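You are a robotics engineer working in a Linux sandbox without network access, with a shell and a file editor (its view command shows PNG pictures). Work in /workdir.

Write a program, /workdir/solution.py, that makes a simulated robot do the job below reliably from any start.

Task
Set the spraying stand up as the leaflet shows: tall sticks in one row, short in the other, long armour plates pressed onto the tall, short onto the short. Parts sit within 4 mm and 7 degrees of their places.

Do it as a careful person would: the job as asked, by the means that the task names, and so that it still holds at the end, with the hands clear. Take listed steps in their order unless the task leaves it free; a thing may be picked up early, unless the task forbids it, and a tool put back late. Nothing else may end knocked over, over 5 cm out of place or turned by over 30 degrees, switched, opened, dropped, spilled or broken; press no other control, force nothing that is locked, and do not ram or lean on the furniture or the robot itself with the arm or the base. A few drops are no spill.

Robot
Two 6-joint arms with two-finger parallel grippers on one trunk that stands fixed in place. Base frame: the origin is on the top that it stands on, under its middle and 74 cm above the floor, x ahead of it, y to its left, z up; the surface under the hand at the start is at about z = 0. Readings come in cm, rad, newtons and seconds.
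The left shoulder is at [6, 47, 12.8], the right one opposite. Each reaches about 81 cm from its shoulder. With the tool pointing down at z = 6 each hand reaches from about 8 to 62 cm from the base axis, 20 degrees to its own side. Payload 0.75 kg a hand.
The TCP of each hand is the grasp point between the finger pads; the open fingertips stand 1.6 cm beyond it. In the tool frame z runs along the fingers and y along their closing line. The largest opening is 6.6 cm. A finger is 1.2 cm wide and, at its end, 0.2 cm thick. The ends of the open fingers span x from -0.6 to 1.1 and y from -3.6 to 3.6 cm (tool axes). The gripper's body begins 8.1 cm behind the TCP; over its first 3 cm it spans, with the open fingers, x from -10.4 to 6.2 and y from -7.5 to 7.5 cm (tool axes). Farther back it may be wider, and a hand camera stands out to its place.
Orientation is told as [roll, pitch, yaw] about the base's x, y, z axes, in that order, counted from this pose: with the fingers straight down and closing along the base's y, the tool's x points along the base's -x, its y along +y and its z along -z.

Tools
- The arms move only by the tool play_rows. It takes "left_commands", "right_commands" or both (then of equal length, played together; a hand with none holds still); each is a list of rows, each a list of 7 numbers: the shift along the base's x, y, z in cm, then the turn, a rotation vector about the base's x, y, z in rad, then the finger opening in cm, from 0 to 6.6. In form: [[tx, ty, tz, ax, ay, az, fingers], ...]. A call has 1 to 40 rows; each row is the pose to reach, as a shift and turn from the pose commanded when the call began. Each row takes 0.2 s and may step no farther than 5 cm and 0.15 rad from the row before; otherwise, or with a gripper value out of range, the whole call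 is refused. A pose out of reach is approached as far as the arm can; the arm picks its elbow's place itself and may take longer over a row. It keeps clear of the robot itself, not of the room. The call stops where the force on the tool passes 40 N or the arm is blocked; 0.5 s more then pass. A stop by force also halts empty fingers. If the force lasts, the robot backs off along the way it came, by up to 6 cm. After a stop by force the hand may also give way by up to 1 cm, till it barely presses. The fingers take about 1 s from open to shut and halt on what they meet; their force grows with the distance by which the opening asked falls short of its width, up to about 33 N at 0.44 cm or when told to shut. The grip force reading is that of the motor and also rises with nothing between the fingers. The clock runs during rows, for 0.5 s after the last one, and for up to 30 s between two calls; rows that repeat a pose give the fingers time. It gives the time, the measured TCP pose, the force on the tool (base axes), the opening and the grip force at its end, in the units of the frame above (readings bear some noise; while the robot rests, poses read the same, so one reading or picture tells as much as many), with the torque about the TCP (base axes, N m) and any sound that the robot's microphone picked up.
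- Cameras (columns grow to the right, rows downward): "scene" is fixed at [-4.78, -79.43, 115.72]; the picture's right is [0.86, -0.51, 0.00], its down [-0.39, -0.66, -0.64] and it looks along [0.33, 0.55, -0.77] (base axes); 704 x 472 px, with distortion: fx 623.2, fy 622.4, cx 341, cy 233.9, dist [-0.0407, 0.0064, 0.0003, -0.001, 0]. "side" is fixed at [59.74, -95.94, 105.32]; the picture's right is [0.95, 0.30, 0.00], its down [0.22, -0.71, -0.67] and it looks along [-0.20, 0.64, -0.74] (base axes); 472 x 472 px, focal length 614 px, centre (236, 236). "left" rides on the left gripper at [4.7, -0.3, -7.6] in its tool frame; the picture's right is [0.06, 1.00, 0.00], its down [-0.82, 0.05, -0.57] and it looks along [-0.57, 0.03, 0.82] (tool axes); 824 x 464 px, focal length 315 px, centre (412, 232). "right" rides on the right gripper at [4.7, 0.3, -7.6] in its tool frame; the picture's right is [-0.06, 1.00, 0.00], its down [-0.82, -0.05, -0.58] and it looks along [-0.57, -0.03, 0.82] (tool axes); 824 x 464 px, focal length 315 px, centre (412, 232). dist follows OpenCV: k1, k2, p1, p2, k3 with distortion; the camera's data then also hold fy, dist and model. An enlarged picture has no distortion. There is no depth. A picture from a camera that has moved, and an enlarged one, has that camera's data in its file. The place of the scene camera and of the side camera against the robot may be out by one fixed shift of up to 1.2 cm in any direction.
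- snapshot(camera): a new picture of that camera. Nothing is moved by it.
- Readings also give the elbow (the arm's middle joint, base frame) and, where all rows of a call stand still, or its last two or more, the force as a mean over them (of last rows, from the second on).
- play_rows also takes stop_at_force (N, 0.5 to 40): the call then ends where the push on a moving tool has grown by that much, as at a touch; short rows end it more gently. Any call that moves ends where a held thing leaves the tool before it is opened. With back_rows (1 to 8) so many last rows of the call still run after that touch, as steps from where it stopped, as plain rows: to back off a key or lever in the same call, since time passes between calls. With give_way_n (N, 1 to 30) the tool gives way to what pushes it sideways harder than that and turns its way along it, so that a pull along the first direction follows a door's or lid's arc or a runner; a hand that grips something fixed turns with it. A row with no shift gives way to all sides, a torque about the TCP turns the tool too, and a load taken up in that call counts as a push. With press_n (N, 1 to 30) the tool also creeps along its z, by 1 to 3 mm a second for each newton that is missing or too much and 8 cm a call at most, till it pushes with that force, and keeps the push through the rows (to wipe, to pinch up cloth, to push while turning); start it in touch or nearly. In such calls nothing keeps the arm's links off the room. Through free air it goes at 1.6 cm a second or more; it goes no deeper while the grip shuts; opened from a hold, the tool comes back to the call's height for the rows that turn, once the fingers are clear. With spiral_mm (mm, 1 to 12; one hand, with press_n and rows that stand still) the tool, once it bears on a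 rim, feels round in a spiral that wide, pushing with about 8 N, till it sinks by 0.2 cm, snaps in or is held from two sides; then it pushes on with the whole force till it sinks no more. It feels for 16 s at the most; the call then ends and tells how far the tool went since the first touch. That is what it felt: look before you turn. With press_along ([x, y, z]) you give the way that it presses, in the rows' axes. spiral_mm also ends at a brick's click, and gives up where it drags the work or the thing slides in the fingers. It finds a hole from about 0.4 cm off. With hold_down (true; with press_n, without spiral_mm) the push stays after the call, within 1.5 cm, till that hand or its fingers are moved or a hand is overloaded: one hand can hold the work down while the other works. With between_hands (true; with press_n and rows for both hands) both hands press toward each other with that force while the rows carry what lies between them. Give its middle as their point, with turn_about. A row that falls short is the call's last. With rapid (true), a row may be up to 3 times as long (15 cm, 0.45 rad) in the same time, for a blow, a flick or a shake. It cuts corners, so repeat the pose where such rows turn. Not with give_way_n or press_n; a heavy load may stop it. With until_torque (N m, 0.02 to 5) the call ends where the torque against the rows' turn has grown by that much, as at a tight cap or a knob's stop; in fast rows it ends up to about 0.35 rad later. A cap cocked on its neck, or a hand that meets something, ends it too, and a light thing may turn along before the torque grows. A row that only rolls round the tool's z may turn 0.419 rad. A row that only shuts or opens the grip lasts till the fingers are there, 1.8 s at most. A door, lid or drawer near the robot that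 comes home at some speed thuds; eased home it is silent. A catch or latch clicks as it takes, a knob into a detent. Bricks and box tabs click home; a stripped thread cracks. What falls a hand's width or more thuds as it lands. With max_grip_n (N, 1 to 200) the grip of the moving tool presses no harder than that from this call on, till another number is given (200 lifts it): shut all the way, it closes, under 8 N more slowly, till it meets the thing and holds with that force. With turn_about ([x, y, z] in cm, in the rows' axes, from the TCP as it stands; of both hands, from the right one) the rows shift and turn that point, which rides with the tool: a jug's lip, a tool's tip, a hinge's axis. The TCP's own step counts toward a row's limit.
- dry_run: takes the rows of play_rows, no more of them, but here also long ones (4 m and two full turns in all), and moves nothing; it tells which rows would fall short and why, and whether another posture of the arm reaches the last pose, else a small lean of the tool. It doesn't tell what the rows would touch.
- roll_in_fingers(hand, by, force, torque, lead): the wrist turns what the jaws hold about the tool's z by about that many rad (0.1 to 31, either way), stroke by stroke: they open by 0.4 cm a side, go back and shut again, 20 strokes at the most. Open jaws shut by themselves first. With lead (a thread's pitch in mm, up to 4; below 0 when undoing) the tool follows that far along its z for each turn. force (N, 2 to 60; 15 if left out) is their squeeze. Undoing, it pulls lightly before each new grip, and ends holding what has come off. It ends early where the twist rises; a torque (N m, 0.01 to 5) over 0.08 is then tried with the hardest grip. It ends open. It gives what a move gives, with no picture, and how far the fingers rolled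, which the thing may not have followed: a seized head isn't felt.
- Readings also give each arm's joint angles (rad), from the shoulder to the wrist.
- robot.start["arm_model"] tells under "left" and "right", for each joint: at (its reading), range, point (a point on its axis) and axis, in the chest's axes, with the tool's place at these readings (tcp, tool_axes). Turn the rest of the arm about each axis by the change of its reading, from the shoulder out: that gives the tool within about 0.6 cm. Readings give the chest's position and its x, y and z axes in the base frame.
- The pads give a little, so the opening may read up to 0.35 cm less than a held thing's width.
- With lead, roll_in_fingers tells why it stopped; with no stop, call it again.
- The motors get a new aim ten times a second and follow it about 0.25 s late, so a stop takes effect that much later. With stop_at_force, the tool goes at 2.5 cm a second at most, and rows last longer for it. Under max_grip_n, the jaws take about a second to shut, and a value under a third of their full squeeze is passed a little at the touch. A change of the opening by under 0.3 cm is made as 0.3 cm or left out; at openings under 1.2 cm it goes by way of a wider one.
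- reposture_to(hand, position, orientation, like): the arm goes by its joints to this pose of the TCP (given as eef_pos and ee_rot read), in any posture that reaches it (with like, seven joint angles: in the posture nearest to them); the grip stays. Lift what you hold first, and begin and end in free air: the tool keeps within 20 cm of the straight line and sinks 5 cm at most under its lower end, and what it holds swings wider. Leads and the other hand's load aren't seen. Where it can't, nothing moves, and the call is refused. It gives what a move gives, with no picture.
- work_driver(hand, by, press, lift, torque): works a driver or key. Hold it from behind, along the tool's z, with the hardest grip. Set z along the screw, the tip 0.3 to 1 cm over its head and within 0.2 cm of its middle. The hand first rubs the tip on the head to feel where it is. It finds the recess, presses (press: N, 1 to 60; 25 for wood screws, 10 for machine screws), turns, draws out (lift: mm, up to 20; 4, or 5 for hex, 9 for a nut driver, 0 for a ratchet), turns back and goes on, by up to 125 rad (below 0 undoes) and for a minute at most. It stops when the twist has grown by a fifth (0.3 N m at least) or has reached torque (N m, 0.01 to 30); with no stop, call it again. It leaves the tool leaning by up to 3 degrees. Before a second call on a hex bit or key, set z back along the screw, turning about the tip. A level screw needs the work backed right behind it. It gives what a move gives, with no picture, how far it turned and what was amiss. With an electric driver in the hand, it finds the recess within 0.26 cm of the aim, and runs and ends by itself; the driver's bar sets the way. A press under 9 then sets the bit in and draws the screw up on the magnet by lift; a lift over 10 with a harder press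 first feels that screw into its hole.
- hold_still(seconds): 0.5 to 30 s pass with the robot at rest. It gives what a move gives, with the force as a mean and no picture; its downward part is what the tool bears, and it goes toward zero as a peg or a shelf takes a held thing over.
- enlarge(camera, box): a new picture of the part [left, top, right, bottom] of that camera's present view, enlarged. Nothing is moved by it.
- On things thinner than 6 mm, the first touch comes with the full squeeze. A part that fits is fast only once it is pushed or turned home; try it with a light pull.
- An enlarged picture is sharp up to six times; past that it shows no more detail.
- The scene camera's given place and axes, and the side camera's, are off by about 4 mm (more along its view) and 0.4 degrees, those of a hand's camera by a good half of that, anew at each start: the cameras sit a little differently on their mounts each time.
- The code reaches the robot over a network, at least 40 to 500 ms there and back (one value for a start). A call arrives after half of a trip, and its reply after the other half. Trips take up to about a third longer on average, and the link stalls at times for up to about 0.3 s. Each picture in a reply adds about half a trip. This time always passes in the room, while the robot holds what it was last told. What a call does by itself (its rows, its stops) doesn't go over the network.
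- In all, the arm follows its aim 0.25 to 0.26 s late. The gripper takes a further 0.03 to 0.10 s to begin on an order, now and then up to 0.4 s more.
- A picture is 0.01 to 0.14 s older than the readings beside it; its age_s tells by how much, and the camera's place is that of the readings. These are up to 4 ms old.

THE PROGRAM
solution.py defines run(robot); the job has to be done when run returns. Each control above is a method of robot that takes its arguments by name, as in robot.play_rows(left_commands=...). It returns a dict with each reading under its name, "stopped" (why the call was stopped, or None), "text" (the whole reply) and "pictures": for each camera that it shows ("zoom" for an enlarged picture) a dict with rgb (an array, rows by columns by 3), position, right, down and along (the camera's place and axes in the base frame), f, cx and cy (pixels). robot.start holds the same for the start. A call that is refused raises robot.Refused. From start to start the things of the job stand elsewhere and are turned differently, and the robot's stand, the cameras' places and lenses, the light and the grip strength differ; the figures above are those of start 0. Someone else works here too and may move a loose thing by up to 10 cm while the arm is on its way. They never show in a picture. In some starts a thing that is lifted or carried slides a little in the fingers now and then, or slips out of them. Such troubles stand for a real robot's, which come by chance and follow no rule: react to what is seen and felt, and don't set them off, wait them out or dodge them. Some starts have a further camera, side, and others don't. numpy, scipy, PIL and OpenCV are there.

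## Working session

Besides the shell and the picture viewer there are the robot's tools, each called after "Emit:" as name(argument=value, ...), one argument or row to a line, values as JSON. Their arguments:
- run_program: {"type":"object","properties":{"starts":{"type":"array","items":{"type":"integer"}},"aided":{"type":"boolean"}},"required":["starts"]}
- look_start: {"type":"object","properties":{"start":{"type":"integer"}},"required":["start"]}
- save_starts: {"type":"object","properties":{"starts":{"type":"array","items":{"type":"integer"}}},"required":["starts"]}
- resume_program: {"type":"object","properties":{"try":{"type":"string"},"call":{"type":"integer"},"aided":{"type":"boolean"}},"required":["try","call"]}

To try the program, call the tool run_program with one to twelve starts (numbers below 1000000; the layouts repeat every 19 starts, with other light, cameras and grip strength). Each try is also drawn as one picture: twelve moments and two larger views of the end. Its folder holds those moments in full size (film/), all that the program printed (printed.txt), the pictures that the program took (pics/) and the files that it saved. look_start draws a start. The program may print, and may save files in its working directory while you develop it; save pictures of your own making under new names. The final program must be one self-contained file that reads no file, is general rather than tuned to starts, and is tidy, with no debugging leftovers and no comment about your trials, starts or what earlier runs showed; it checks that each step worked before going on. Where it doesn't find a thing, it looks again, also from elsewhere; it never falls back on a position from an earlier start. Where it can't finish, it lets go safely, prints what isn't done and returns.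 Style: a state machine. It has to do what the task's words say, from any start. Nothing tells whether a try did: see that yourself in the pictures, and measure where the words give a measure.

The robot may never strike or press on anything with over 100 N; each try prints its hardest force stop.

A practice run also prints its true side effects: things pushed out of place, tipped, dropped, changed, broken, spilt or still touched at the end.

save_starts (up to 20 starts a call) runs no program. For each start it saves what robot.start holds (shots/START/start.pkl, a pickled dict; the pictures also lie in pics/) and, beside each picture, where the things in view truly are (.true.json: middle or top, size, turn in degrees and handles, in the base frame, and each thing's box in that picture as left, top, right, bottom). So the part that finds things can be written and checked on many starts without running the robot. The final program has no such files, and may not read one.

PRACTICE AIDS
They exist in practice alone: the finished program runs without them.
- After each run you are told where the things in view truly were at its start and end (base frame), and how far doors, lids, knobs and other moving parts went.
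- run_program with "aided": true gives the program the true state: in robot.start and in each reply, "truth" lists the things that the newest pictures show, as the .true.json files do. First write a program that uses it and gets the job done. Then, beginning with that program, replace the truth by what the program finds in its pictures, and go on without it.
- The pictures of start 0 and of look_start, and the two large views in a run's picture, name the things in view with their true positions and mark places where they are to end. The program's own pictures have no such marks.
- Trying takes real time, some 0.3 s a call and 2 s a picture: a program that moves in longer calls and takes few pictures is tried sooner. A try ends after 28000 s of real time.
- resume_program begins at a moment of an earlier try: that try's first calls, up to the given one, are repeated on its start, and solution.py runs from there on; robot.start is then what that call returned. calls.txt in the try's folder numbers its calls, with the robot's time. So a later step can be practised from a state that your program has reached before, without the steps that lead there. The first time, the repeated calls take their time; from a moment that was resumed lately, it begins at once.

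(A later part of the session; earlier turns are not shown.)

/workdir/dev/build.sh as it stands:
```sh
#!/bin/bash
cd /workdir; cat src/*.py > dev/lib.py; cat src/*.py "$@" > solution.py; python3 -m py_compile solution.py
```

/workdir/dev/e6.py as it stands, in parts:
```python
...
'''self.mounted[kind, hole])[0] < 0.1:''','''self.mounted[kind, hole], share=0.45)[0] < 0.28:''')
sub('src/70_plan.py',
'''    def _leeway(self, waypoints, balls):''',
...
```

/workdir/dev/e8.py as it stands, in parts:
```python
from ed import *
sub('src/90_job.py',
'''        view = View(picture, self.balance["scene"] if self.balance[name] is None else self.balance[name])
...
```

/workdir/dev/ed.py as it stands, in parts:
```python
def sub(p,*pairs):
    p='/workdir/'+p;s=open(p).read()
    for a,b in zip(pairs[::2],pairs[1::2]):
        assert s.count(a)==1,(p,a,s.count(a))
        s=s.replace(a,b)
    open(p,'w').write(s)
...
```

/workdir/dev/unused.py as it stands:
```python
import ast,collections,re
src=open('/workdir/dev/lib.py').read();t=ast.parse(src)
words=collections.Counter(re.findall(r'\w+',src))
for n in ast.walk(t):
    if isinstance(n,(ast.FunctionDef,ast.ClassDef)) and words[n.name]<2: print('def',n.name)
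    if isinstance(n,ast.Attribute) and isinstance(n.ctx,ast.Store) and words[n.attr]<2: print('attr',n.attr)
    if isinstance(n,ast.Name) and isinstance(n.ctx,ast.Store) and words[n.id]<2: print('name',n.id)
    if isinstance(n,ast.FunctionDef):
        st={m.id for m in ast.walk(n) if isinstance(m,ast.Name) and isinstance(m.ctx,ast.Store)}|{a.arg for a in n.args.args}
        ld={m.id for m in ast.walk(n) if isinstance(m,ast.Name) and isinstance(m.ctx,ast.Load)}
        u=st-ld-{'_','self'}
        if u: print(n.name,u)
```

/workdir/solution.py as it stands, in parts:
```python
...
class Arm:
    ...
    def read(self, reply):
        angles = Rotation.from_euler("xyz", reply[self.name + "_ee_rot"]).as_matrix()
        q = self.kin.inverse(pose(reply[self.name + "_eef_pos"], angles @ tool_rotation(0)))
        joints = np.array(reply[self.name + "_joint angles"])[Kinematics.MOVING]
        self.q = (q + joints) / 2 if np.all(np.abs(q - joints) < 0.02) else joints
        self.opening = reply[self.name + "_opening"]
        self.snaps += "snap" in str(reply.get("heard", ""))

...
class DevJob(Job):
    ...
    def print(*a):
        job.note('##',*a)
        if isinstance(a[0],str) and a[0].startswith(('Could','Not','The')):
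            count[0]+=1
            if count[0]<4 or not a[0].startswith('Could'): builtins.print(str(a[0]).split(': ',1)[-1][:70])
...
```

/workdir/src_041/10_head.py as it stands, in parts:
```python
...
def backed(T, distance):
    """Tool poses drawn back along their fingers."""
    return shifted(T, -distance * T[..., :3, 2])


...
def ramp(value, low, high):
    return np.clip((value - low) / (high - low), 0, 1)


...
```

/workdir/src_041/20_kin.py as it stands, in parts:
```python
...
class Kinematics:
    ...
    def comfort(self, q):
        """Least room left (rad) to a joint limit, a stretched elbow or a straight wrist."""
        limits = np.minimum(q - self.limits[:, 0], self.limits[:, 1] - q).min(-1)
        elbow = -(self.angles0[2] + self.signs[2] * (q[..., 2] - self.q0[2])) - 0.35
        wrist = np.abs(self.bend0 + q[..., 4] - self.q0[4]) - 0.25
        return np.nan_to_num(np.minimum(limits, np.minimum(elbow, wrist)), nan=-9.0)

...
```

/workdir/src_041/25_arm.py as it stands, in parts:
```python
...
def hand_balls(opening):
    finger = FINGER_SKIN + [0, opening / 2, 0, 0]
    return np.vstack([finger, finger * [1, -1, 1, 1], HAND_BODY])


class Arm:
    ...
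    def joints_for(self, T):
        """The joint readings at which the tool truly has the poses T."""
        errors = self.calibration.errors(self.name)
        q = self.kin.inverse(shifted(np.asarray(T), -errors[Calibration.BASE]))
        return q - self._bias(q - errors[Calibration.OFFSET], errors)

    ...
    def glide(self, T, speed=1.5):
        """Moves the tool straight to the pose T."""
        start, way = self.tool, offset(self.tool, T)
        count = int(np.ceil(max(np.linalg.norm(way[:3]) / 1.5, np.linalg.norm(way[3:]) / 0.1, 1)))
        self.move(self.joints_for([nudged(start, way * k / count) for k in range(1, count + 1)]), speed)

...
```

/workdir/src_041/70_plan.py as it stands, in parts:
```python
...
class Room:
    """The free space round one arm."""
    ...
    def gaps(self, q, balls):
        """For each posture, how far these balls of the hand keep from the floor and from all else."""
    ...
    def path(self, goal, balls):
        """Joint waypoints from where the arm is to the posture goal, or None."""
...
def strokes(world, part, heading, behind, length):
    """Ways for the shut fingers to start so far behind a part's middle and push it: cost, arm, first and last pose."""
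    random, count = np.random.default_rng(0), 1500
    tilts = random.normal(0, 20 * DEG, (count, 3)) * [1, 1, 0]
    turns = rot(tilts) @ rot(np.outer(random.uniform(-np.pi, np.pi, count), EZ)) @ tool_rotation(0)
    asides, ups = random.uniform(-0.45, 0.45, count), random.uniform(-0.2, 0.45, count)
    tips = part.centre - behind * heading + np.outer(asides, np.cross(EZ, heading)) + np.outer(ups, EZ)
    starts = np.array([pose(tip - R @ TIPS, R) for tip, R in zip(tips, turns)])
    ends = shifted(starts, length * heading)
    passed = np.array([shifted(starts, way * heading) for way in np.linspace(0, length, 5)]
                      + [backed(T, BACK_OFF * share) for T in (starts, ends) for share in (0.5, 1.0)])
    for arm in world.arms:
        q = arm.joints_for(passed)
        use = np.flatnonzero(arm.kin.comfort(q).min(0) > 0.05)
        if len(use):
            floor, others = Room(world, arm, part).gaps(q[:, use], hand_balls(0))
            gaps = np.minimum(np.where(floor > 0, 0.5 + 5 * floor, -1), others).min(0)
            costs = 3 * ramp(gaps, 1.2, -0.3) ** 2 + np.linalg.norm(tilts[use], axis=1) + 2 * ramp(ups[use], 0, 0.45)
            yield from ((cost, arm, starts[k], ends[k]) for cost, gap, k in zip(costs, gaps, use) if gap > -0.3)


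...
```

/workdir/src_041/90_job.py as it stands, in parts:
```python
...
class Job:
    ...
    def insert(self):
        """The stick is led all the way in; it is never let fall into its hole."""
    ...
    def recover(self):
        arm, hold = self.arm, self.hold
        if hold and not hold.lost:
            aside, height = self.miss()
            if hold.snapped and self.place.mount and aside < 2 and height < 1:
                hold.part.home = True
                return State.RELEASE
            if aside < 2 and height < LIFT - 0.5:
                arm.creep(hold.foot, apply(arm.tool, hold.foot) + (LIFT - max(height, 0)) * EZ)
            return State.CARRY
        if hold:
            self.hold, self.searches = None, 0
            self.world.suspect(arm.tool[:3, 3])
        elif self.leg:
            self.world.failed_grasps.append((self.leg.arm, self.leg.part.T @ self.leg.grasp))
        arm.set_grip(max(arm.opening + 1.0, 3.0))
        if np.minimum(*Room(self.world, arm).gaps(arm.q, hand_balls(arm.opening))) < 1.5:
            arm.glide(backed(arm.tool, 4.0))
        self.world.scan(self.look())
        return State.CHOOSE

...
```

```bash
cd /workdir/dev; python - <<'E'
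import os;os.chdir('/workdir')
import sys;sys.path.insert(0,'dev')
from ed import *
sub('src/70_plan.py',
"""            costs = 3 * ramp(gaps, 1.2, -0.3) ** 2 + np.linalg.norm(tilts[use], axis=1) + 2 * ramp(ups[use], 0, 0.45)
            yield from ((cost, arm, starts[k], ends[k]) for cost, gap, k in zip(costs, gaps, use) if gap > -0.3)""",
"""            costs = 3 * ramp(gaps, 1.2, 0.0) ** 2 + np.linalg.norm(tilts[use], axis=1) + 2 * ramp(ups[use], 0, 0.45)
            yield from ((cost, arm, starts[k], ends[k]) for cost, gap, k in zip(costs, gaps, use) if gap > 0.2)""")
sub('src/90_job.py',
"""        if np.minimum(*Room(self.world, arm).gaps(arm.q, hand_balls(arm.opening))) < 1.5:
            arm.glide(backed(arm.tool, 4.0))
""",
"""        hemmed_in = np.minimum(*Room(self.world, arm).gaps(arm.q, hand_balls(arm.opening))) < 1.5
        if hemmed_in and arm.kin.comfort(arm.joints_for(backed(arm.tool, 4.0))) > 0:
            arm.glide(backed(arm.tool, 4.0))
""")
E
cd /workdir; dev/build.sh; cat src/20_kin.py | sed -n 60,116p; sed -n 200,352p src/60_world.py
```

```text
        roll_axis = rest @ self.axes[5]
        bend = np.arccos(np.clip(roll_axis @ self.axes[3], -1, 1))
        turn[..., 4] = np.sign(self.bend0) * bend - self.bend0
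        bent = self._turn(4, turn[..., 4])
        turn[..., 3] = angle_about(self.axes[3], bent @ self.axes[5], roll_axis)
        rest = np.swapaxes(self._turn(3, turn[..., 3]) @ bent, -1, -2) @ rest
        turn[..., 5] = angle_about(self.axes[5], self.axes[4], rest @ self.axes[4])
        return wrap(self.q0 + turn)

    def comfort(self, q):
        """Least room left (rad) to a joint limit, a stretched elbow or a straight wrist."""
        limits = np.minimum(q - self.limits[:, 0], self.limits[:, 1] - q).min(-1)
        elbow = -(self.angles0[2] + self.signs[2] * (q[..., 2] - self.q0[2])) - 0.35
        wrist = np.abs(self.bend0 + q[..., 4] - self.q0[4]) - 0.25
        return np.nan_to_num(np.minimum(limits, np.minimum(elbow, wrist)), nan=-9.0)

    def gravity_arms(self, q):
        """Lever of the hand's weight about each joint, in units of 30 cm."""
        T, points, axes = self.chain(q)
        centre = T[..., :3, 3] - 12 * T[..., :3, 2] - 2 * T[..., :3, 0]
        return np.sum(axes * np.cross(centre[..., None, :] - points, -EZ), -1) / 30


class Calibration:
    """Kalman filter over both arms' errors and the stand's place on the mat."""
    OFFSET, SAG, PLAY, BASE, EYE = slice(0, 6), slice(6, 12), slice(12, 18), slice(18, 21), slice(21, 27)
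    SIZE = 27
    PLAY_SIGMA = np.array([1.5, 1.5, 1.5, 2.5, 2.5, 3.0]) * 1e-3

    def __init__(self, names, stand):
        per_arm = np.r_[np.array([2, 2, 2, 4, 4, 4]) * DEG, 0, 0.01, 0.01, 0.02, 0.02, 0,
                        self.PLAY_SIGMA, 1.5, 1.5, 0.4, [0.25] * 3, [0.3 * DEG] * 3]
        self.blocks = {name: slice(3 + i * self.SIZE, 3 + (i + 1) * self.SIZE) for i, name in enumerate(names)}
        self.x = np.r_[stand, np.zeros(self.SIZE * len(names))]
        self.P = np.diag(np.r_[0.2, 0.2, 1.0 * DEG, np.tile(per_arm, len(names))] ** 2)

    @property
    def stand(self):
        return flat_pose(*self.x[:3])

    def errors(self, name):
        return self.x[self.blocks[name]]

    def loosen_stand(self):
        """A push may shift the stand within its cleats."""
        self.P[:3, :3] += np.diag([0.06, 0.06, 0.25 * DEG]) ** 2

    def forget_play(self, name, travel):
        """The play in a joint changes as the arm moves on."""
        keep = np.exp(-(np.abs(travel) + 0.3 * np.abs(travel).max()) / 0.15)
        index = np.arange(len(self.x))[self.blocks[name]][self.PLAY]
        self.x[index] *= keep
        self.P[index] *= keep[:, None]
        self.P[:, index] *= keep
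        self.P[index, index] += (1 - keep ** 2) * self.PLAY_SIGMA ** 2


            view.silhouette(circle(hole, RING_RADIUS + 0.1, 10)[0], known)
        rest.masks = dict(view.masks, free=view.masks["free"] & ~grown(known, 1))
        return rest

    def _blobs(self, view, colour):
        """Outlines of the patches of this colour, and the ground under each."""
        patches = (view.masks[colour] & view.masks["free"] > 127).astype(np.uint8)
        grounds = Solids([(shifted(T, 0.6 * EZ), half) for T, half in self.grounds()])
        for contour in cv2.findContours(grown(grown(patches, -1), 1), cv2.RETR_EXTERNAL, cv2.CHAIN_APPROX_NONE)[0]:
            blob = contour[:, 0].astype(float)
            ray = view.rays(blob.mean(0))
            if ray[2] > -0.3 * np.linalg.norm(ray):
                continue
            point = view.eye + grounds.hit(view.eye, ray) * ray
            scale = view.scale_at(point)
            if (scale > 6 and 0.7 < cv2.contourArea(contour) / scale ** 2 < 22
                    and np.all(point[:2] > self.TABLE_LOW) and np.all(point[:2] < self.TABLE_HIGH)):
                yield blob, point

    def _guesses(self, view, blob, point, colour):
        """The likeliest kinds and poses for a blob: flat on each level near it, or leaning from one to another."""
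        kinds = [kind for kind in STEPS if kind.colour == colour]
        if isinstance(kinds[0], Stick):
            return [(kinds[0], T) for T in kinds[0].guesses(view, point, Solids(self.grounds()))]
        ring, _, outward = circle(point, 2.2, 24)
        levels = Solids(self.grounds()).height(ring).round(1)
        supports = [(level, np.eye(3)) for level in np.unique(levels)]
        if len(supports) > 1:
            axis = unit(np.cross(levels @ outward, EZ))
            supports += [(levels.min(), rot(axis * lean * DEG)) for lean in (13, 27)]
        guesses = []
        for ground, tilt in supports:
            ranked = sorted(guesses_from_blob(view, blob, ground, tilt, kinds), key=lambda guess: guess[0])
            guesses += [guess for guess in ranked if guess[0] < ranked[0][0] + 0.1][:8]
        return [(kind, T) for error, kind, T in guesses if error < 0.35]

    @staticmethod
    def _credible(fit, sight):
        return fit.seen > 0.55 and fit.found > 0.55 and fit.kind.shows_in(sight, fit.T)

    def study(self, part, view):
        """Judges anew what a loose part is and how it lies; tells whether it is there and known well enough."""
        sight = self.sight_of(view, part)
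        if sight is None:
            return isinstance(part.kind, Stick) and part.best_scale > 10
        guesses = [(part.kind, part.T)]
        if isinstance(part.kind, Plate) or not part.upright:
            rest = self._unexplained(view, part.kind.colour, part)
            for blob, point in self._blobs(rest, part.kind.colour):
                if np.linalg.norm(point - part.centre) < 2:
                    guesses += self._guesses(rest, blob, point, part.kind.colour)
        sights = [sight] + part.sights
        fit = self._best_fit(guesses, sights)
        if not self._credible(fit, sight) and part.sights:
            sights = [sight]
            fit = self._best_fit(guesses, sights)
        if not self._credible(fit, sight):
            return False
        part.kind, part.T = fit.kind, closest_twin(fit.kind, fit.T, part.T)
        part.sights = sights[:1] + sorted(sights[1:], key=lambda old: -old.scale_at(part.centre))[:2]
        return True

    def _fit_seated(self, kind, seat, sight):
        """Fits a part that stands in a hole or sits on a pin, however it is turned there."""
        turns = (0, -20, 20, -45, 45, 70, -70) if isinstance(kind, Plate) else (0,)
        return self._best_fit([(kind, seat @ flat_pose(0, 0, turn * DEG)) for turn in turns], [sight])

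    def verify(self, mount, view):
        """Whether the view shows a mounted part well, and at its place; one that is plainly gone is struck off."""
        part, seat = self.mounted[mount], self.seat(*mount)
        part.T = seat @ flat_pose(0, 0, self.skew(mount))
        sight, plate = self.sight_of(view, part), isinstance(part.kind, Plate)
        if sight is None or sight.scale_at(part.centre) < 10 or (plate and steepness(view.eye, part.centre) < 0.75):
            return False
        fit = self._fit_seated(part.kind, seat, sight)
        if self._credible(fit, sight) and np.linalg.norm(fit.T[:3, 3] - seat[:3, 3]) < 0.7:
            part.T = closest_twin(part.kind, fit.T, seat)
            return True
        if part.kind.presence(sight, seat) < 0.3:
            self.strike_off(mount)
        return False

    def _presence(self, view, part, share=0.7):
        """How much of a part shows its colour where it should be, and the sight; nan where the view can't tell."""
        sight = self.sight_of(view, part, share)
        if sight is None or sight.scale_at(part.centre) < 6 or part.kind.end_on(part.T, view.eye):
            return np.nan, None
        return part.kind.presence(sight, part.T), sight

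    def _scan_seats(self, view):
        """Keeps track of the bare sticks on the stand, and finds parts that got into a hole or onto a pin unnoticed."""
        for kind, hole in list(self.mounted):
            bare = isinstance(kind, Stick) and sum(other == hole for _, other in self.mounted) == 1
            if bare and self._presence(view, self.mounted[kind, hole], share=0.45)[0] < 0.28:
                self.strike_off((kind, hole))
        for kind in STEPS:
            for place in self.holes_for(kind) if self.missing(kind) > 0 else []:
                presence, sight = self._presence(view, Part(kind, place.T))
                if presence > (0.6 if isinstance(kind, Stick) else 0.4):
                    self._add(self._fit_seated(kind, place.T, sight), sight, place.mount)

    def scan(self, view):
        """Drops the parts that are gone, refines the loose ones that show well and adds new ones."""
        self._cover(view)
        for part in list(self.loose):
            presence, sight = self._presence(view, part)
            if presence < 0.15:
                self.forget(part)
            elif sight:
                closer = sight.scale_at(part.centre) > (0.8 if isinstance(part.kind, Plate) else 1.5) * part.best_scale
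                if closer or len(part.sights) < 2:
                    self.study(part, view)
        self._scan_seats(view)
        for colour in [kind.colour for kind in (TALL_STICK, SHORT_STICK) if self.missing(kind) > 0] + [Plate.colour]:
            rest = self._unexplained(view, colour)
            for blob, point in self._blobs(rest, colour):
                guesses = self._guesses(rest, blob, point, colour)
                sight = self.sight(view, point, 3.0 if colour == "grey" else 6.0) if guesses else None
                if sight is not None:
                    self._add(self._best_fit(guesses, [sight]), sight)

    def add_rack(self, kind, rack, views):
        """Takes in a rack and the sticks that stand in it, and sets the rack right by them."""
        self.racks[kind] = rack
        parts = [Part(kind, pose(hole + kind.seat * EZ)) for hole in apply(rack, RACK_HOLES)]
        self.loose += parts
        shifts = []
        for part in parts:
            sights = [sight for sight in (self.sight_of(view, part) for view in views) if sight is not None]
            part.sights = sorted(sights, key=lambda sight: -sight.scale_at(part.centre))[:3]
            if part.sights:
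                fit = self.fit_resting(kind, part.T, part.sights)
                shifts.append(fit.T[:3, 3] - part.centre)
                part.T = fit.T
        if shifts:
            self.racks[kind] = shifted(rack, np.median(shifts, 0) * [1, 1, 0])

    def _add(self, fit, sight, mount=None):
        """Takes in a new part; if it does not show well enough, its place is marked for a closer look."""
        if Solids(self.part_boxes() + self.fixtures()).distance(fit.kind.core(fit.T)).min() < -0.1:
            return
        part = Part(fit.kind, fit.T, [sight])
        vague = isinstance(fit.kind, Plate) and (fit.seen < 0.75 or fit.found < 0.7 or not self._is_borne(fit))
        if vague or not self._credible(fit, sight):
            cell = np.linalg.norm(self.cells - part.centre, axis=1).argmin()
            self.doubts[cell] += 1
            self.unseen[cell] += (3 + 17 * ramp(fit.found, 0.4, 0.9)) / self.doubts[cell] ** 2
        elif mount:
            self.mounted[mount] = part
        else:
            self.loose.append(part)
```

```bash
cd /workdir; dev/build.sh; python dev/unused.py 2>/dev/null | tail -5; awk 'length>120' solution.py | wc -l; grep -n -i "truth\|pickle\|open(" solution.py | head; python -c "import ast;ast.parse(open('solution.py').read());print('ok')"; rm -rf src_042; cp -r src src_042
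```

```text
def release
def thumb
def inspect
def recover
def finish
0
ok
```

Emit:
run_program(
  starts=[148,149,150,151,152,153,154,155,156,157,158,159],
)

```text
start 148: the program ran to its end; ended at 992 s after 551 calls; force stops 0; side effects: none; picture: runs/042_start148/film.png
truly, at the start (base frame, cm): tall painting stick middle [44.0, 14.0, 6.1], turned -90.0 degrees; tall painting stick middle [44.0, 19.0, 6.1], turned -90.0 degrees; tall painting stick middle [44.0, 24.0, 6.1], turned -90.0 degrees; tall painting stick middle [44.0, 29.0, 6.1], turned -90.0 degrees; short painting stick middle [44.0, -24.0, 4.6], turned -90.0 degrees; short painting stick middle [44.0, -29.0, 4.6], turned -90.0 degrees; short painting stick middle [44.0, -34.0, 4.6], turned -90.0 degrees; short painting stick middle [44.0, -39.0, 4.6], turned -90.0 degrees; long bent armour plate middle [50.2, 14.8, 1.5], turned 157.0 degrees; long bent armour plate middle [48.8, 23.2, 1.5], turned 69.0 degrees; long bent armour plate middle [27.3, -16.2, 1.5], turned -99.0 degrees; long bent armour plate middle [14.9, 11.4, 0.7], turned 29.0 degrees; short bent armour plate middle [32.2, -19.4, 1.5], turned 68.0 degrees; short bent armour plate middle [40.8, -29.5, 1.5], turned -111.0 degrees; short bent armour plate middle [14.3, -4.5, 0.7], turned -17.0 degrees; short bent armour plate middle [17.1, -30.2, 0.7], turned 35.0 degrees
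truly, at the end (base frame, cm): tall painting stick middle [44.2, -13.1, 6.5], turned -152.0 degrees; tall painting stick middle [44.1, -7.7, 6.5], turned -148.0 degrees; tall painting stick middle [44.1, 3.1, 6.5], turned -107.0 degrees; tall painting stick middle [44.1, -2.4, 6.5], turned -105.0 degrees; short painting stick middle [38.7, 3.1, 5.0], turned -44.0 degrees; short painting stick middle [38.7, -7.8, 5.0], turned -150.0 degrees; short painting stick middle [38.8, -13.1, 5.0], turned -69.0 degrees; short painting stick middle [38.7, -2.4, 5.0], turned -123.0 degrees; long bent armour plate middle [44.1, 3.1, 11.2], turned 91.0 degrees; long bent armour plate middle [44.1, -7.7, 11.2], turned -90.0 degrees; long bent armour plate middle [44.1, -2.4, 11.2], turned 90.0 degrees; long bent armour plate middle [44.2, -13.1, 11.2], turned 90.0 degrees; short bent armour plate middle [38.7, -2.4, 8.2], turned 90.0 degrees; short bent armour plate middle [38.8, -13.1, 8.2], turned 90.0 degrees; short bent armour plate middle [38.7, 3.1, 8.2], turned -90.0 degrees; short bent armour plate middle [38.7, -7.8, 8.2], turned 90.0 degrees
Could not close the fingers on the part: the fingers do not get down to the short stick
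The stand is set up.

start 149: the program ran to its end; ended at 970 s after 498 calls; force stops 0; side effects: none; picture: runs/042_start149/film.png
truly, at the start (base frame, cm): tall painting stick middle [44.0, 14.0, 6.1], turned -90.0 degrees; tall painting stick middle [44.0, 19.0, 6.1], turned -90.0 degrees; tall painting stick middle [44.0, 24.0, 6.1], turned -90.0 degrees; tall painting stick middle [44.0, 29.0, 6.1], turned -90.0 degrees; short painting stick middle [44.0, -24.0, 4.6], turned -90.0 degrees; short painting stick middle [44.0, -29.0, 4.6], turned -90.0 degrees; short painting stick middle [44.0, -34.0, 4.6], turned -90.0 degrees; short painting stick middle [44.0, -39.0, 4.6], turned -90.0 degrees; long bent armour plate middle [31.2, -2.1, 1.5], turned 13.0 degrees; long bent armour plate middle [30.1, 32.7, 1.5], turned 161.0 degrees; long bent armour plate middle [18.1, -14.3, 0.7], turned 177.0 degrees; long bent armour plate middle [27.2, -7.0, 1.5], turned -142.0 degrees; short bent armour plate middle [32.6, -16.5, 1.5], turned 142.0 degrees; short bent armour plate middle [50.4, -42.9, 1.5], turned -17.0 degrees; short bent armour plate middle [21.1, -0.9, 1.5], turned -41.0 degrees; short bent armour plate middle [20.0, -34.3, 1.3], turned -54.0 degrees
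truly, at the end (base frame, cm): tall painting stick middle [44.2, -13.1, 6.5], turned 165.0 degrees; tall painting stick middle [44.2, -7.7, 6.5], turned -176.0 degrees; tall painting stick middle [44.1, 3.1, 6.5], turned -69.0 degrees; tall painting stick middle [44.1, -2.3, 6.5], turned -114.0 degrees; short painting stick middle [38.7, 3.1, 5.0], turned -147.0 degrees; short painting stick middle [38.8, -13.1, 5.0], turned -102.0 degrees; short painting stick middle [38.8, -7.8, 5.0], turned -117.0 degrees; short painting stick middle [38.7, -2.4, 5.0], turned -120.0 degrees; long bent armour plate middle [44.2, -7.7, 11.2], turned 90.0 degrees; long bent armour plate middle [44.1, 3.1, 11.2], turned -91.0 degrees; long bent armour plate middle [44.2, -13.1, 11.2], turned -90.0 degrees; long bent armour plate middle [44.1, -2.3, 11.2], turned -89.0 degrees; short bent armour plate middle [38.8, -7.8, 8.2], turned 91.0 degrees; short bent armour plate middle [38.7, -2.4, 8.2], turned 90.0 degrees; short bent armour plate middle [38.7, 3.1, 8.2], turned -90.0 degrees; short bent armour plate middle [38.8, -13.1, 8.2], turned 90.0 degrees
The stand is set up.

start 150: the program ran to its end; ended at 882 s after 526 calls; force stops 0; side effects: none; picture: runs/042_start150/film.png
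truly, at the start (base frame, cm): tall painting stick middle [44.0, 9.0, 6.1], turned -90.0 degrees; tall painting stick middle [44.0, 14.0, 6.1], turned -90.0 degrees; tall painting stick middle [44.0, 19.0, 6.1], turned -90.0 degrees; tall painting stick middle [44.0, 24.0, 6.1], turned -90.0 degrees; short painting stick middle [44.0, -29.0, 4.6], turned -90.0 degrees; short painting stick middle [44.0, -34.0, 4.6], turned -90.0 degrees; short painting stick middle [44.0, -39.0, 4.6], turned -90.0 degrees; short painting stick middle [44.0, -44.0, 4.6], turned -90.0 degrees; long bent armour plate middle [35.1, 10.7, 1.5], turned 46.0 degrees; long bent armour plate middle [39.8, 20.8, 1.5], turned 168.0 degrees; long bent armour plate middle [24.7, -1.9, 1.5], turned -89.0 degrees; long bent armour plate middle [30.0, -12.5, 1.5], turned 22.0 degrees; short bent armour plate middle [47.7, -26.6, 1.5], turned 128.0 degrees; short bent armour plate middle [35.3, -47.0, 1.5], turned 169.0 degrees; short bent armour plate middle [19.5, -16.3, 1.1], turned -171.0 degrees; short bent armour plate middle [23.6, -40.6, 1.5], turned 172.0 degrees
truly, at the end (base frame, cm): tall painting stick middle [44.1, -18.1, 6.5], turned -126.0 degrees; tall painting stick middle [44.1, -12.7, 6.5], turned -127.0 degrees; tall painting stick middle [44.1, -7.2, 6.5], turned -165.0 degrees; tall painting stick middle [44.1, -1.8, 6.5], turned -101.0 degrees; short painting stick middle [38.7, -18.1, 5.0], turned -91.0 degrees; short painting stick middle [38.8, -7.2, 5.0], turned -68.0 degrees; short painting stick middle [38.8, -1.8, 5.0], turned -74.0 degrees; short painting stick middle [38.7, -12.6, 5.0], turned -69.0 degrees; long bent armour plate middle [44.1, -1.8, 11.2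], turned 92.0 degrees; long bent armour plate middle [44.1, -18.1, 11.2], turned -92.0 degrees; long bent armour plate middle [44.1, -12.7, 11.2], turned -92.0 degrees; long bent armour plate middle [44.1, -7.2, 11.2], turned 90.0 degrees; short bent armour plate middle [38.8, -7.2, 8.2], turned 90.0 degrees; short bent armour plate middle [38.8, -1.8, 8.2], turned -90.0 degrees; short bent armour plate middle [38.7, -18.1, 8.2], turned -88.0 degrees; short bent armour plate middle [38.7, -12.6, 8.2], turned -90.0 degrees
The stand is set up.

start 151: the program ran to its end; ended at 1013 s after 590 calls; force stops 0; side effects: none; picture: runs/042_start151/film.png
truly, at the start (base frame, cm): tall painting stick middle [44.0, 19.0, 6.1], turned -90.0 degrees; tall painting stick middle [44.0, 24.0, 6.1], turned -90.0 degrees; tall painting stick middle [44.0, 29.0, 6.1], turned -90.0 degrees; tall painting stick middle [44.0, 34.0, 6.1], turned -90.0 degrees; short painting stick middle [44.0, -19.0, 4.6], turned -90.0 degrees; short painting stick middle [44.0, -24.0, 4.6], turned -90.0 degrees; short painting stick middle [44.0, -29.0, 4.6], turned -90.0 degrees; short painting stick middle [44.0, -34.0, 4.6], turned -90.0 degrees; long bent armour plate middle [31.5, 20.9, 1.5], turned -11.0 degrees; long bent armour plate middle [40.1, 25.7, 1.5], turned -93.0 degrees; long bent armour plate middle [14.6, -4.9, 0.7], turned 108.0 degrees; long bent armour plate middle [13.3, 5.8, 0.7], turned 149.0 degrees; short bent armour plate middle [38.7, 15.9, 1.5], turned 17.0 degrees; short bent armour plate middle [32.9, -30.7, 1.5], turned 11.0 degrees; short bent armour plate middle [25.5, -0.5, 1.5], turned 59.0 degrees; short bent armour plate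 middle [19.9, -27.7, 1.3], turned 147.0 degrees
truly, at the end (base frame, cm): tall painting stick middle [44.3, -8.1, 6.5], turned 52.0 degrees; tall painting stick middle [44.2, 8.1, 6.5], turned 132.0 degrees; tall painting stick middle [44.3, -2.7, 6.5], turned -75.0 degrees; tall painting stick middle [44.3, 2.7, 6.5], turned -103.0 degrees; short painting stick middle [38.9, 8.0, 5.0], turned -29.0 degrees; short painting stick middle [38.9, -8.1, 5.0], turned -96.0 degrees; short painting stick middle [38.8, -2.8, 5.0], turned -119.0 degrees; short painting stick middle [38.9, 2.6, 5.0], turned -119.0 degrees; long bent armour plate middle [44.3, -8.1, 11.2], turned -90.0 degrees; long bent armour plate middle [44.2, 8.1, 11.2], turned 90.0 degrees; long bent armour plate middle [44.3, 2.7, 11.2], turned 92.0 degrees; long bent armour plate middle [44.3, -2.7, 11.2], turned 89.0 degrees; short bent armour plate middle [38.9, 2.6, 8.2], turned -89.0 degrees; short bent armour plate middle [38.9, 8.0, 8.2], turned 91.0 degrees; short bent armour plate middle [38.8, -2.8, 8.2], turned 90.0 degrees; short bent armour plate middle [38.9, -8.1, 8.2], turned 90.0 degrees
Could not press a plate onto its stick: the long plate does not go onto its pin
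The stand is set up.

start 152: the program ran to its end; ended at 992 s after 560 calls; force stops 0; side effects: none; picture: runs/042_start152/film.png
truly, at the start (base frame, cm): tall painting stick middle [44.0, 9.0, 6.1], turned -90.0 degrees; tall painting stick middle [44.0, 14.0, 6.1], turned -90.0 degrees; tall painting stick middle [44.0, 19.0, 6.1], turned -90.0 degrees; tall painting stick middle [44.0, 24.0, 6.1], turned -90.0 degrees; short painting stick middle [44.0, -29.0, 4.6], turned -90.0 degrees; short painting stick middle [44.0, -34.0, 4.6], turned -90.0 degrees; short painting stick middle [44.0, -39.0, 4.6], turned -90.0 degrees; short painting stick middle [44.0, -44.0, 4.6], turned -90.0 degrees; long bent armour plate middle [35.1, 4.6, 1.5], turned -14.0 degrees; long bent armour plate middle [48.5, 31.4, 1.0], turned -19.0 degrees; long bent armour plate middle [15.6, -7.0, 0.7], turned -141.0 degrees; long bent armour plate middle [25.6, 23.4, 1.5], turned 119.0 degrees; short bent armour plate middle [38.7, -24.5, 1.5], turned 83.0 degrees; short bent armour plate middle [46.2, -48.2, 1.5], turned 133.0 degrees; short bent armour plate middle [23.2, -6.7, 1.5], turned 99.0 degrees; short bent armour plate middle [27.6, -32.7, 1.5], turned 81.0 degrees
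truly, at the end (base frame, cm): tall painting stick middle [44.2, -18.1, 6.5], turned -170.0 degrees; tall painting stick middle [44.2, -12.7, 6.5], turned -96.0 degrees; tall painting stick middle [44.3, -1.9, 6.5], turned -105.0 degrees; tall painting stick middle [44.2, -7.3, 6.5], turned -85.0 degrees; short painting stick middle [38.8, -18.1, 5.0], turned -105.0 degrees; short painting stick middle [38.8, -12.7, 5.0], turned -116.0 degrees; short painting stick middle [38.8, -7.3, 5.0], turned -116.0 degrees; short painting stick middle [38.8, -1.9, 5.0], turned -73.0 degrees; long bent armour plate middle [44.2, -7.3, 11.2], turned 90.0 degrees; long bent armour plate middle [44.2, -18.1, 11.2], turned -90.0 degrees; long bent armour plate middle [44.3, -1.9, 11.2], turned 90.0 degrees; long bent armour plate middle [44.2, -12.7, 11.2], turned 90.0 degrees; short bent armour plate middle [38.8, -18.1, 8.2], turned 89.0 degrees; short bent armour plate middle [38.8, -7.3, 8.2], turned -90.0 degrees; short bent armour plate middle [38.8, -1.9, 8.2], turned 90.0 degrees; short bent armour plate middle [38.8, -12.7, 8.2], turned 90.0 degrees
Could not hover over the part and measure it: the long plate does not show where it was
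The stand is set up.

start 153: the program ran to its end; ended at 959 s after 577 calls; force stops 0; side effects: none; picture: runs/042_start153/film.png
truly, at the start (base frame, cm): tall painting stick middle [44.0, 14.0, 6.1], turned -90.0 degrees; tall painting stick middle [44.0, 19.0, 6.1], turned -90.0 degrees; tall painting stick middle [44.0, 24.0, 6.1], turned -90.0 degrees; tall painting stick middle [44.0, 29.0, 6.1], turned -90.0 degrees; short painting stick middle [44.0, -24.0, 4.6], turned -90.0 degrees; short painting stick middle [44.0, -29.0, 4.6], turned -90.0 degrees; short painting stick middle [44.0, -34.0, 4.6], turned -90.0 degrees; short painting stick middle [44.0, -39.0, 4.6], turned -90.0 degrees; long bent armour plate middle [39.4, 10.6, 1.5], turned -24.0 degrees; long bent armour plate middle [36.6, 22.6, 1.5], turned -140.0 degrees; long bent armour plate middle [19.0, -15.4, 1.1], turned -20.0 degrees; long bent armour plate middle [29.9, 9.1, 1.5], turned 1.0 degrees; short bent armour plate middle [40.9, -22.0, 1.5], turned 89.0 degrees; short bent armour plate middle [30.9, -42.6, 1.5], turned -150.0 degrees; short bent armour plate middle [23.4, -22.9, 1.5], turned -75.0 degrees; short bent armour plate middle [23.0, -36.0, 1.5], turned 29.0 degrees
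truly, at the end (base frame, cm): tall painting stick middle [44.2, -13.2, 6.5], turned -150.0 degrees; tall painting stick middle [44.2, -7.8, 6.5], turned -163.0 degrees; tall painting stick middle [44.1, 3.0, 6.5], turned -104.0 degrees; tall painting stick middle [44.1, -2.3, 6.5], turned -120.0 degrees; short painting stick middle [38.8, -13.1, 5.0], turned -106.0 degrees; short painting stick middle [38.7, -7.8, 5.0], turned -120.0 degrees; short painting stick middle [38.7, 3.0, 5.0], turned -61.0 degrees; short painting stick middle [38.7, -2.4, 5.0], turned -60.0 degrees; long bent armour plate middle [44.2, -13.2, 11.2], turned -90.0 degrees; long bent armour plate middle [44.2, -7.8, 11.2], turned -90.0 degrees; long bent armour plate middle [44.1, -2.3, 11.2], turned -90.0 degrees; long bent armour plate middle [44.1, 3.0, 11.2], turned 90.0 degrees; short bent armour plate middle [38.8, -13.1, 8.2], turned 90.0 degrees; short bent armour plate middle [38.7, 3.0, 8.2], turned -90.0 degrees; short bent armour plate middle [38.7, -7.8, 8.2], turned -89.0 degrees; short bent armour plate middle [38.7, -2.4, 8.2], turned -89.0 degrees
Could not hover over the part and measure it: the short plate does not show where it was
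Could not line the part up just above its place: the short plate does not come over its place
The stand is set up.

start 154: the program ran to its end; ended at 1276 s after 682 calls; force stops 0; side effects: none; picture: runs/042_start154/film.png
truly, at the start (base frame, cm): tall painting stick middle [44.0, 14.0, 6.1], turned -90.0 degrees; tall painting stick middle [44.0, 19.0, 6.1], turned -90.0 degrees; tall painting stick middle [44.0, 24.0, 6.1], turned -90.0 degrees; tall painting stick middle [44.0, 29.0, 6.1], turned -90.0 degrees; short painting stick middle [44.0, -24.0, 4.6], turned -90.0 degrees; short painting stick middle [44.0, -29.0, 4.6], turned -90.0 degrees; short painting stick middle [44.0, -34.0, 4.6], turned -90.0 degrees; short painting stick middle [44.0, -39.0, 4.6], turned -90.0 degrees; long bent armour plate middle [31.5, 5.7, 1.5], turned -90.0 degrees; long bent armour plate middle [42.5, 36.6, 1.0], turned 13.0 degrees; long bent armour plate middle [25.2, 26.9, 1.5], turned -85.0 degrees; long bent armour plate middle [21.2, 9.3, 1.5], turned 76.0 degrees; short bent armour plate middle [46.3, -19.3, 1.5], turned -40.0 degrees; short bent armour plate middle [52.0, -45.4, 0.7], turned 114.0 degrees; short bent armour plate middle [24.2, -7.6, 1.5], turned -27.0 degrees; short bent armour plate middle [17.2, -32.3, 0.7], turned -89.0 degrees
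truly, at the end (base frame, cm): tall painting stick middle [44.3, -13.0, 6.5], turned 132.0 degrees; tall painting stick middle [44.3, -7.6, 6.5], turned -71.0 degrees; tall painting stick middle [44.1, 3.2, 6.5], turned -106.0 degrees; tall painting stick middle [44.2, -2.2, 6.5], turned -83.0 degrees; short painting stick middle [38.7, 3.1, 5.0], turned -43.0 degrees; short painting stick middle [38.9, -13.1, 5.0], turned -103.0 degrees; short painting stick middle [38.9, -7.6, 5.0], turned -122.0 degrees; short painting stick middle [38.8, -2.3, 5.0], turned -116.0 degrees; long bent armour plate middle [44.3, -13.0, 11.2], turned -90.0 degrees; long bent armour plate middle [44.3, -7.6, 11.2], turned 90.0 degrees; long bent armour plate middle [44.1, 3.2, 11.2], turned 91.0 degrees; long bent armour plate middle [44.2, -2.2, 11.2], turned 90.0 degrees; short bent armour plate middle [38.9, -7.6, 8.2], turned -90.0 degrees; short bent armour plate middle [38.8, -2.3, 8.2], turned -90.0 degrees; short bent armour plate middle [38.9, -13.1, 8.2], turned -90.0 degrees; short bent armour plate middle [38.7, 3.1, 8.2], turned 90.0 degrees
Could not press a plate onto its stick: the long plate finds no stick under it
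Could not hover over the part and measure it: the tall stick does not show where it was
Could not close the fingers on the part: the tall stick is not where it was
Could not hover over the part and measure it: the long plate does not show where it was
Could not press a plate onto its stick: the long plate finds no stick under it
Could not hover over the part and measure it: the tall stick does not show where it was
Could not hover over the part and measure it: the tall stick does not show where it was
Could not hover over the part and measure it: the tall stick does not show where it was
The stand is set up.

start 155: the program ran to its end; ended at 1104 s after 589 calls; force stops 0; side effects: none; picture: runs/042_start155/film.png
truly, at the start (base frame, cm): tall painting stick middle [44.0, 19.0, 6.1], turned -90.0 degrees; tall painting stick middle [44.0, 24.0, 6.1], turned -90.0 degrees; tall painting stick middle [44.0, 29.0, 6.1], turned -90.0 degrees; tall painting stick middle [44.0, 34.0, 6.1], turned -90.0 degrees; short painting stick middle [44.0, -19.0, 4.6], turned -90.0 degrees; short painting stick middle [44.0, -24.0, 4.6], turned -90.0 degrees; short painting stick middle [44.0, -29.0, 4.6], turned -90.0 degrees; short painting stick middle [44.0, -34.0, 4.6], turned -90.0 degrees; long bent armour plate middle [48.3, 16.0, 1.5], turned 71.0 degrees; long bent armour plate middle [31.6, 37.7, 1.5], turned 63.0 degrees; long bent armour plate middle [22.7, 22.3, 1.5], turned 138.0 degrees; long bent armour plate middle [27.0, 1.4, 1.5], turned 35.0 degrees; short bent armour plate middle [44.5, -14.8, 1.5], turned -143.0 degrees; short bent armour plate middle [51.5, -30.3, 1.0], turned -89.0 degrees; short bent armour plate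 middle [26.1, 8.8, 1.5], turned 76.0 degrees; short bent armour plate middle [24.0, -25.1, 1.5], turned -17.0 degrees
truly, at the end (base frame, cm): tall painting stick middle [44.3, -8.1, 6.5], turned -179.0 degrees; tall painting stick middle [44.2, 8.1, 6.5], turned -105.0 degrees; tall painting stick middle [44.2, 2.7, 6.5], turned -96.0 degrees; tall painting stick middle [44.2, -2.7, 6.5], turned -135.0 degrees; short painting stick middle [38.8, 8.1, 5.0], turned -29.0 degrees; short painting stick middle [38.9, -2.7, 5.0], turned -149.0 degrees; short painting stick middle [38.8, -8.1, 5.0], turned -109.0 degrees; short painting stick middle [38.8, 2.7, 5.0], turned -120.0 degrees; long bent armour plate middle [44.2, 8.1, 11.2], turned 91.0 degrees; long bent armour plate middle [44.3, -8.1, 11.2], turned -91.0 degrees; long bent armour plate middle [44.2, 2.7, 11.2], turned 91.0 degrees; long bent armour plate middle [44.2, -2.7, 11.2], turned 90.0 degrees; short bent armour plate middle [38.9, -2.7, 8.2], turned -89.0 degrees; short bent armour plate middle [38.8, -8.1, 8.2], turned -90.0 degrees; short bent armour plate middle [38.8, 2.7, 8.2], turned 91.0 degrees; short bent armour plate middle [38.8, 8.1, 8.2], turned 90.0 degrees
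Could not put a stick into its hole: the tall stick misses its hole
The stand is set up.

start 156: the program ran to its end; ended at 1036 s after 532 calls; force stops 0; side effects: none; picture: runs/042_start156/film.png
truly, at the start (base frame, cm): tall painting stick middle [44.0, 14.0, 6.1], turned -90.0 degrees; tall painting stick middle [44.0, 19.0, 6.1], turned -90.0 degrees; tall painting stick middle [44.0, 24.0, 6.1], turned -90.0 degrees; tall painting stick middle [44.0, 29.0, 6.1], turned -90.0 degrees; short painting stick middle [44.0, -24.0, 4.6], turned -90.0 degrees; short painting stick middle [44.0, -29.0, 4.6], turned -90.0 degrees; short painting stick middle [44.0, -34.0, 4.6], turned -90.0 degrees; short painting stick middle [44.0, -39.0, 4.6], turned -90.0 degrees; long bent armour plate middle [48.8, 10.3, 1.5], turned 17.0 degrees; long bent armour plate middle [48.5, 29.0, 1.5], turned -104.0 degrees; long bent armour plate middle [23.6, 12.1, 1.5], turned -68.0 degrees; long bent armour plate middle [25.0, 31.0, 1.5], turned -84.0 degrees; short bent armour plate middle [32.4, 0.0, 1.5], turned -25.0 degrees; short bent armour plate middle [48.1, -40.4, 1.5], turned -4.0 degrees; short bent armour plate middle [21.2, -11.2, 1.5], turned 87.0 degrees; short bent armour plate middle [20.7, -29.8, 1.5], turned -22.0 degrees
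truly, at the end (base frame, cm): tall painting stick middle [44.3, 3.1, 6.5], turned -90.0 degrees; tall painting stick middle [44.3, -2.3, 6.5], turned -118.0 degrees; tall painting stick middle [44.2, -7.8, 6.5], turned -104.0 degrees; tall painting stick middle [44.3, -13.1, 6.5], turned -28.0 degrees; short painting stick middle [38.9, -2.3, 5.0], turned -104.0 degrees; short painting stick middle [38.9, 3.0, 5.0], turned -59.0 degrees; short painting stick middle [38.9, -13.1, 5.0], turned -134.0 degrees; short painting stick middle [38.8, -7.7, 5.0], turned -124.0 degrees; long bent armour plate middle [44.3, 3.1, 11.2], turned -90.0 degrees; long bent armour plate middle [44.3, -2.3, 11.2], turned -90.0 degrees; long bent armour plate middle [44.2, -7.8, 11.2], turned -90.0 degrees; long bent armour plate middle [44.3, -13.1, 11.2], turned -90.0 degrees; short bent armour plate middle [38.9, 3.0, 8.2], turned -90.0 degrees; short bent armour plate middle [38.9, -2.3, 8.2], turned 90.0 degrees; short bent armour plate middle [38.8, -7.7, 8.2], turned 90.0 degrees; short bent armour plate middle [38.9, -13.1, 8.2], turned 90.0 degrees
Could not close the fingers on the part: the fingers do not get down to the tall stick
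Could not press a plate onto its stick: the short plate does not go onto its pin
The stand is set up.

start 157: the program ran to its end; ended at 961 s after 545 calls; force stops 0; side effects: none; picture: runs/042_start157/film.png
truly, at the start (base frame, cm): tall painting stick middle [39.0, 19.0, 6.1], turned -90.0 degrees; tall painting stick middle [39.0, 24.0, 6.1], turned -90.0 degrees; tall painting stick middle [39.0, 29.0, 6.1], turned -90.0 degrees; tall painting stick middle [39.0, 34.0, 6.1], turned -90.0 degrees; short painting stick middle [39.0, -19.0, 4.6], turned -90.0 degrees; short painting stick middle [39.0, -24.0, 4.6], turned -90.0 degrees; short painting stick middle [39.0, -29.0, 4.6], turned -90.0 degrees; short painting stick middle [39.0, -34.0, 4.6], turned -90.0 degrees; long bent armour plate middle [47.0, 17.8, 0.9], turned 73.0 degrees; long bent armour plate middle [47.1, 38.3, 0.9], turned 110.0 degrees; long bent armour plate middle [21.8, 37.2, 1.5], turned 17.0 degrees; long bent armour plate middle [24.9, 0.0, 1.5], turned -59.0 degrees; short bent armour plate middle [26.9, -16.5, 1.5], turned -110.0 degrees; short bent armour plate middle [43.9, -39.0, 1.5], turned 174.0 degrees; short bent armour plate middle [18.0, 5.7, 1.5], turned -161.0 degrees; short bent armour plate middle [21.7, -29.6, 1.5], turned -146.0 degrees
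truly, at the end (base frame, cm): tall painting stick middle [39.2, -8.1, 6.5], turned -168.0 degrees; tall painting stick middle [39.1, 8.1, 6.5], turned -108.0 degrees; tall painting stick middle [39.1, -2.7, 6.5], turned -78.0 degrees; tall painting stick middle [39.1, 2.7, 6.5], turned -125.0 degrees; short painting stick middle [33.8, 8.1, 5.0], turned -150.0 degrees; short painting stick middle [33.8, 2.7, 5.0], turned -134.0 degrees; short painting stick middle [33.8, -8.1, 5.0], turned -99.0 degrees; short painting stick middle [33.7, -2.7, 5.0], turned -120.0 degrees; long bent armour plate middle [39.1, 8.1, 11.2], turned 91.0 degrees; long bent armour plate middle [39.1, 2.7, 11.2], turned 89.0 degrees; long bent armour plate middle [39.2, -8.1, 11.2], turned 90.0 degrees; long bent armour plate middle [39.1, -2.7, 11.2], turned -90.0 degrees; short bent armour plate middle [33.8, 2.7, 8.2], turned -90.0 degrees; short bent armour plate middle [33.8, -8.1, 8.2], turned -89.0 degrees; short bent armour plate middle [33.8, 8.1, 8.2], turned -90.0 degrees; short bent armour plate middle [33.7, -2.7, 8.2], turned -90.0 degrees
The stand is set up.

start 158: the program ran to its end; ended at 899 s after 496 calls; force stops 0; side effects: none; picture: runs/042_start158/film.png
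truly, at the start (base frame, cm): tall painting stick middle [39.0, 19.0, 6.1], turned -90.0 degrees; tall painting stick middle [39.0, 24.0, 6.1], turned -90.0 degrees; tall painting stick middle [39.0, 29.0, 6.1], turned -90.0 degrees; tall painting stick middle [39.0, 34.0, 6.1], turned -90.0 degrees; short painting stick middle [39.0, -19.0, 4.6], turned -90.0 degrees; short painting stick middle [39.0, -24.0, 4.6], turned -90.0 degrees; short painting stick middle [39.0, -29.0, 4.6], turned -90.0 degrees; short painting stick middle [39.0, -34.0, 4.6], turned -90.0 degrees; long bent armour plate middle [26.3, -9.1, 1.5], turned 150.0 degrees; long bent armour plate middle [26.6, 39.2, 1.5], turned -12.0 degrees; long bent armour plate middle [22.6, 7.8, 1.5], turned -118.0 degrees; long bent armour plate middle [16.7, 16.4, 1.5], turned -46.0 degrees; short bent armour plate middle [26.5, -1.2, 1.5], turned 69.0 degrees; short bent armour plate middle [26.3, -34.2, 1.5], turned 84.0 degrees; short bent armour plate middle [23.0, -20.1, 1.5], turned -138.0 degrees; short bent armour plate middle [14.2, -23.9, 0.7], turned 74.0 degrees
truly, at the end (base frame, cm): tall painting stick middle [39.2, -8.1, 6.5], turned -165.0 degrees; tall painting stick middle [39.2, -2.7, 6.5], turned -61.0 degrees; tall painting stick middle [39.2, 2.7, 6.5], turned -103.0 degrees; tall painting stick middle [39.2, 8.1, 6.5], turned -116.0 degrees; short painting stick middle [33.8, 8.1, 5.0], turned -150.0 degrees; short painting stick middle [33.9, -8.1, 5.0], turned -119.0 degrees; short painting stick middle [33.8, -2.7, 5.0], turned -129.0 degrees; short painting stick middle [33.8, 2.7, 5.0], turned -120.0 degrees; long bent armour plate middle [39.2, -8.1, 11.2], turned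 90.0 degrees; long bent armour plate middle [39.2, 2.7, 11.2], turned -90.0 degrees; long bent armour plate middle [39.2, -2.7, 11.2], turned -90.0 degrees; long bent armour plate middle [39.2, 8.1, 11.2], turned -90.0 degrees; short bent armour plate middle [33.8, -2.7, 8.2], turned 89.0 degrees; short bent armour plate middle [33.8, 8.1, 8.2], turned -89.0 degrees; short bent armour plate middle [33.8, 2.7, 8.2], turned -90.0 degrees; short bent armour plate middle [33.9, -8.1, 8.2], turned 90.0 degrees
Could not close the fingers on the part: the fingers do not get down to the short plate
The stand is set up.

start 159: the program ran to its end; ended at 1068 s after 526 calls; force stops 0; side effects: none; picture: runs/042_start159/film.png
truly, at the start (base frame, cm): tall painting stick middle [44.0, 19.0, 6.1], turned -90.0 degrees; tall painting stick middle [44.0, 24.0, 6.1], turned -90.0 degrees; tall painting stick middle [44.0, 29.0, 6.1], turned -90.0 degrees; tall painting stick middle [44.0, 34.0, 6.1], turned -90.0 degrees; short painting stick middle [44.0, -19.0, 4.6], turned -90.0 degrees; short painting stick middle [44.0, -24.0, 4.6], turned -90.0 degrees; short painting stick middle [44.0, -29.0, 4.6], turned -90.0 degrees; short painting stick middle [44.0, -34.0, 4.6], turned -90.0 degrees; long bent armour plate middle [38.9, 16.5, 1.5], turned 111.0 degrees; long bent armour plate middle [52.7, 27.8, 0.9], turned -116.0 degrees; long bent armour plate middle [28.1, -9.2, 1.5], turned -151.0 degrees; long bent armour plate middle [21.8, 16.7, 1.5], turned 123.0 degrees; short bent armour plate middle [31.7, -0.6, 1.5], turned -16.0 degrees; short bent armour plate middle [42.8, -40.7, 1.2], turned -117.0 degrees; short bent armour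 plate middle [24.9, -1.0, 1.5], turned -122.0 degrees; short bent armour plate middle [30.0, -23.4, 1.5], turned -44.0 degrees
truly, at the end (base frame, cm): tall painting stick middle [44.2, -8.1, 6.5], turned -179.0 degrees; tall painting stick middle [44.1, 8.1, 6.5], turned -106.0 degrees; tall painting stick middle [44.1, 2.7, 6.5], turned -98.0 degrees; tall painting stick middle [44.1, -2.7, 6.5], turned -126.0 degrees; short painting stick middle [38.7, 8.1, 5.0], turned -30.0 degrees; short painting stick middle [38.8, -8.1, 5.0], turned -101.0 degrees; short painting stick middle [38.7, -2.7, 5.0], turned -119.0 degrees; short painting stick middle [38.7, 2.7, 5.0], turned -132.0 degrees; long bent armour plate middle [44.1, 2.7, 11.2], turned 91.0 degrees; long bent armour plate middle [44.1, 8.1, 11.2], turned -89.0 degrees; long bent armour plate middle [44.1, -2.7, 11.2], turned -90.0 degrees; long bent armour plate middle [44.2, -8.1, 11.2], turned 88.0 degrees; short bent armour plate middle [38.7, 8.1, 8.2], turned 91.0 degrees; short bent armour plate middle [38.7, 2.7, 8.2], turned 91.0 degrees; short bent armour plate middle [38.7, -2.7, 8.2], turned -90.0 degrees; short bent armour plate middle [38.8, -8.1, 8.2], turned 89.0 degrees
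The stand is set up.
```

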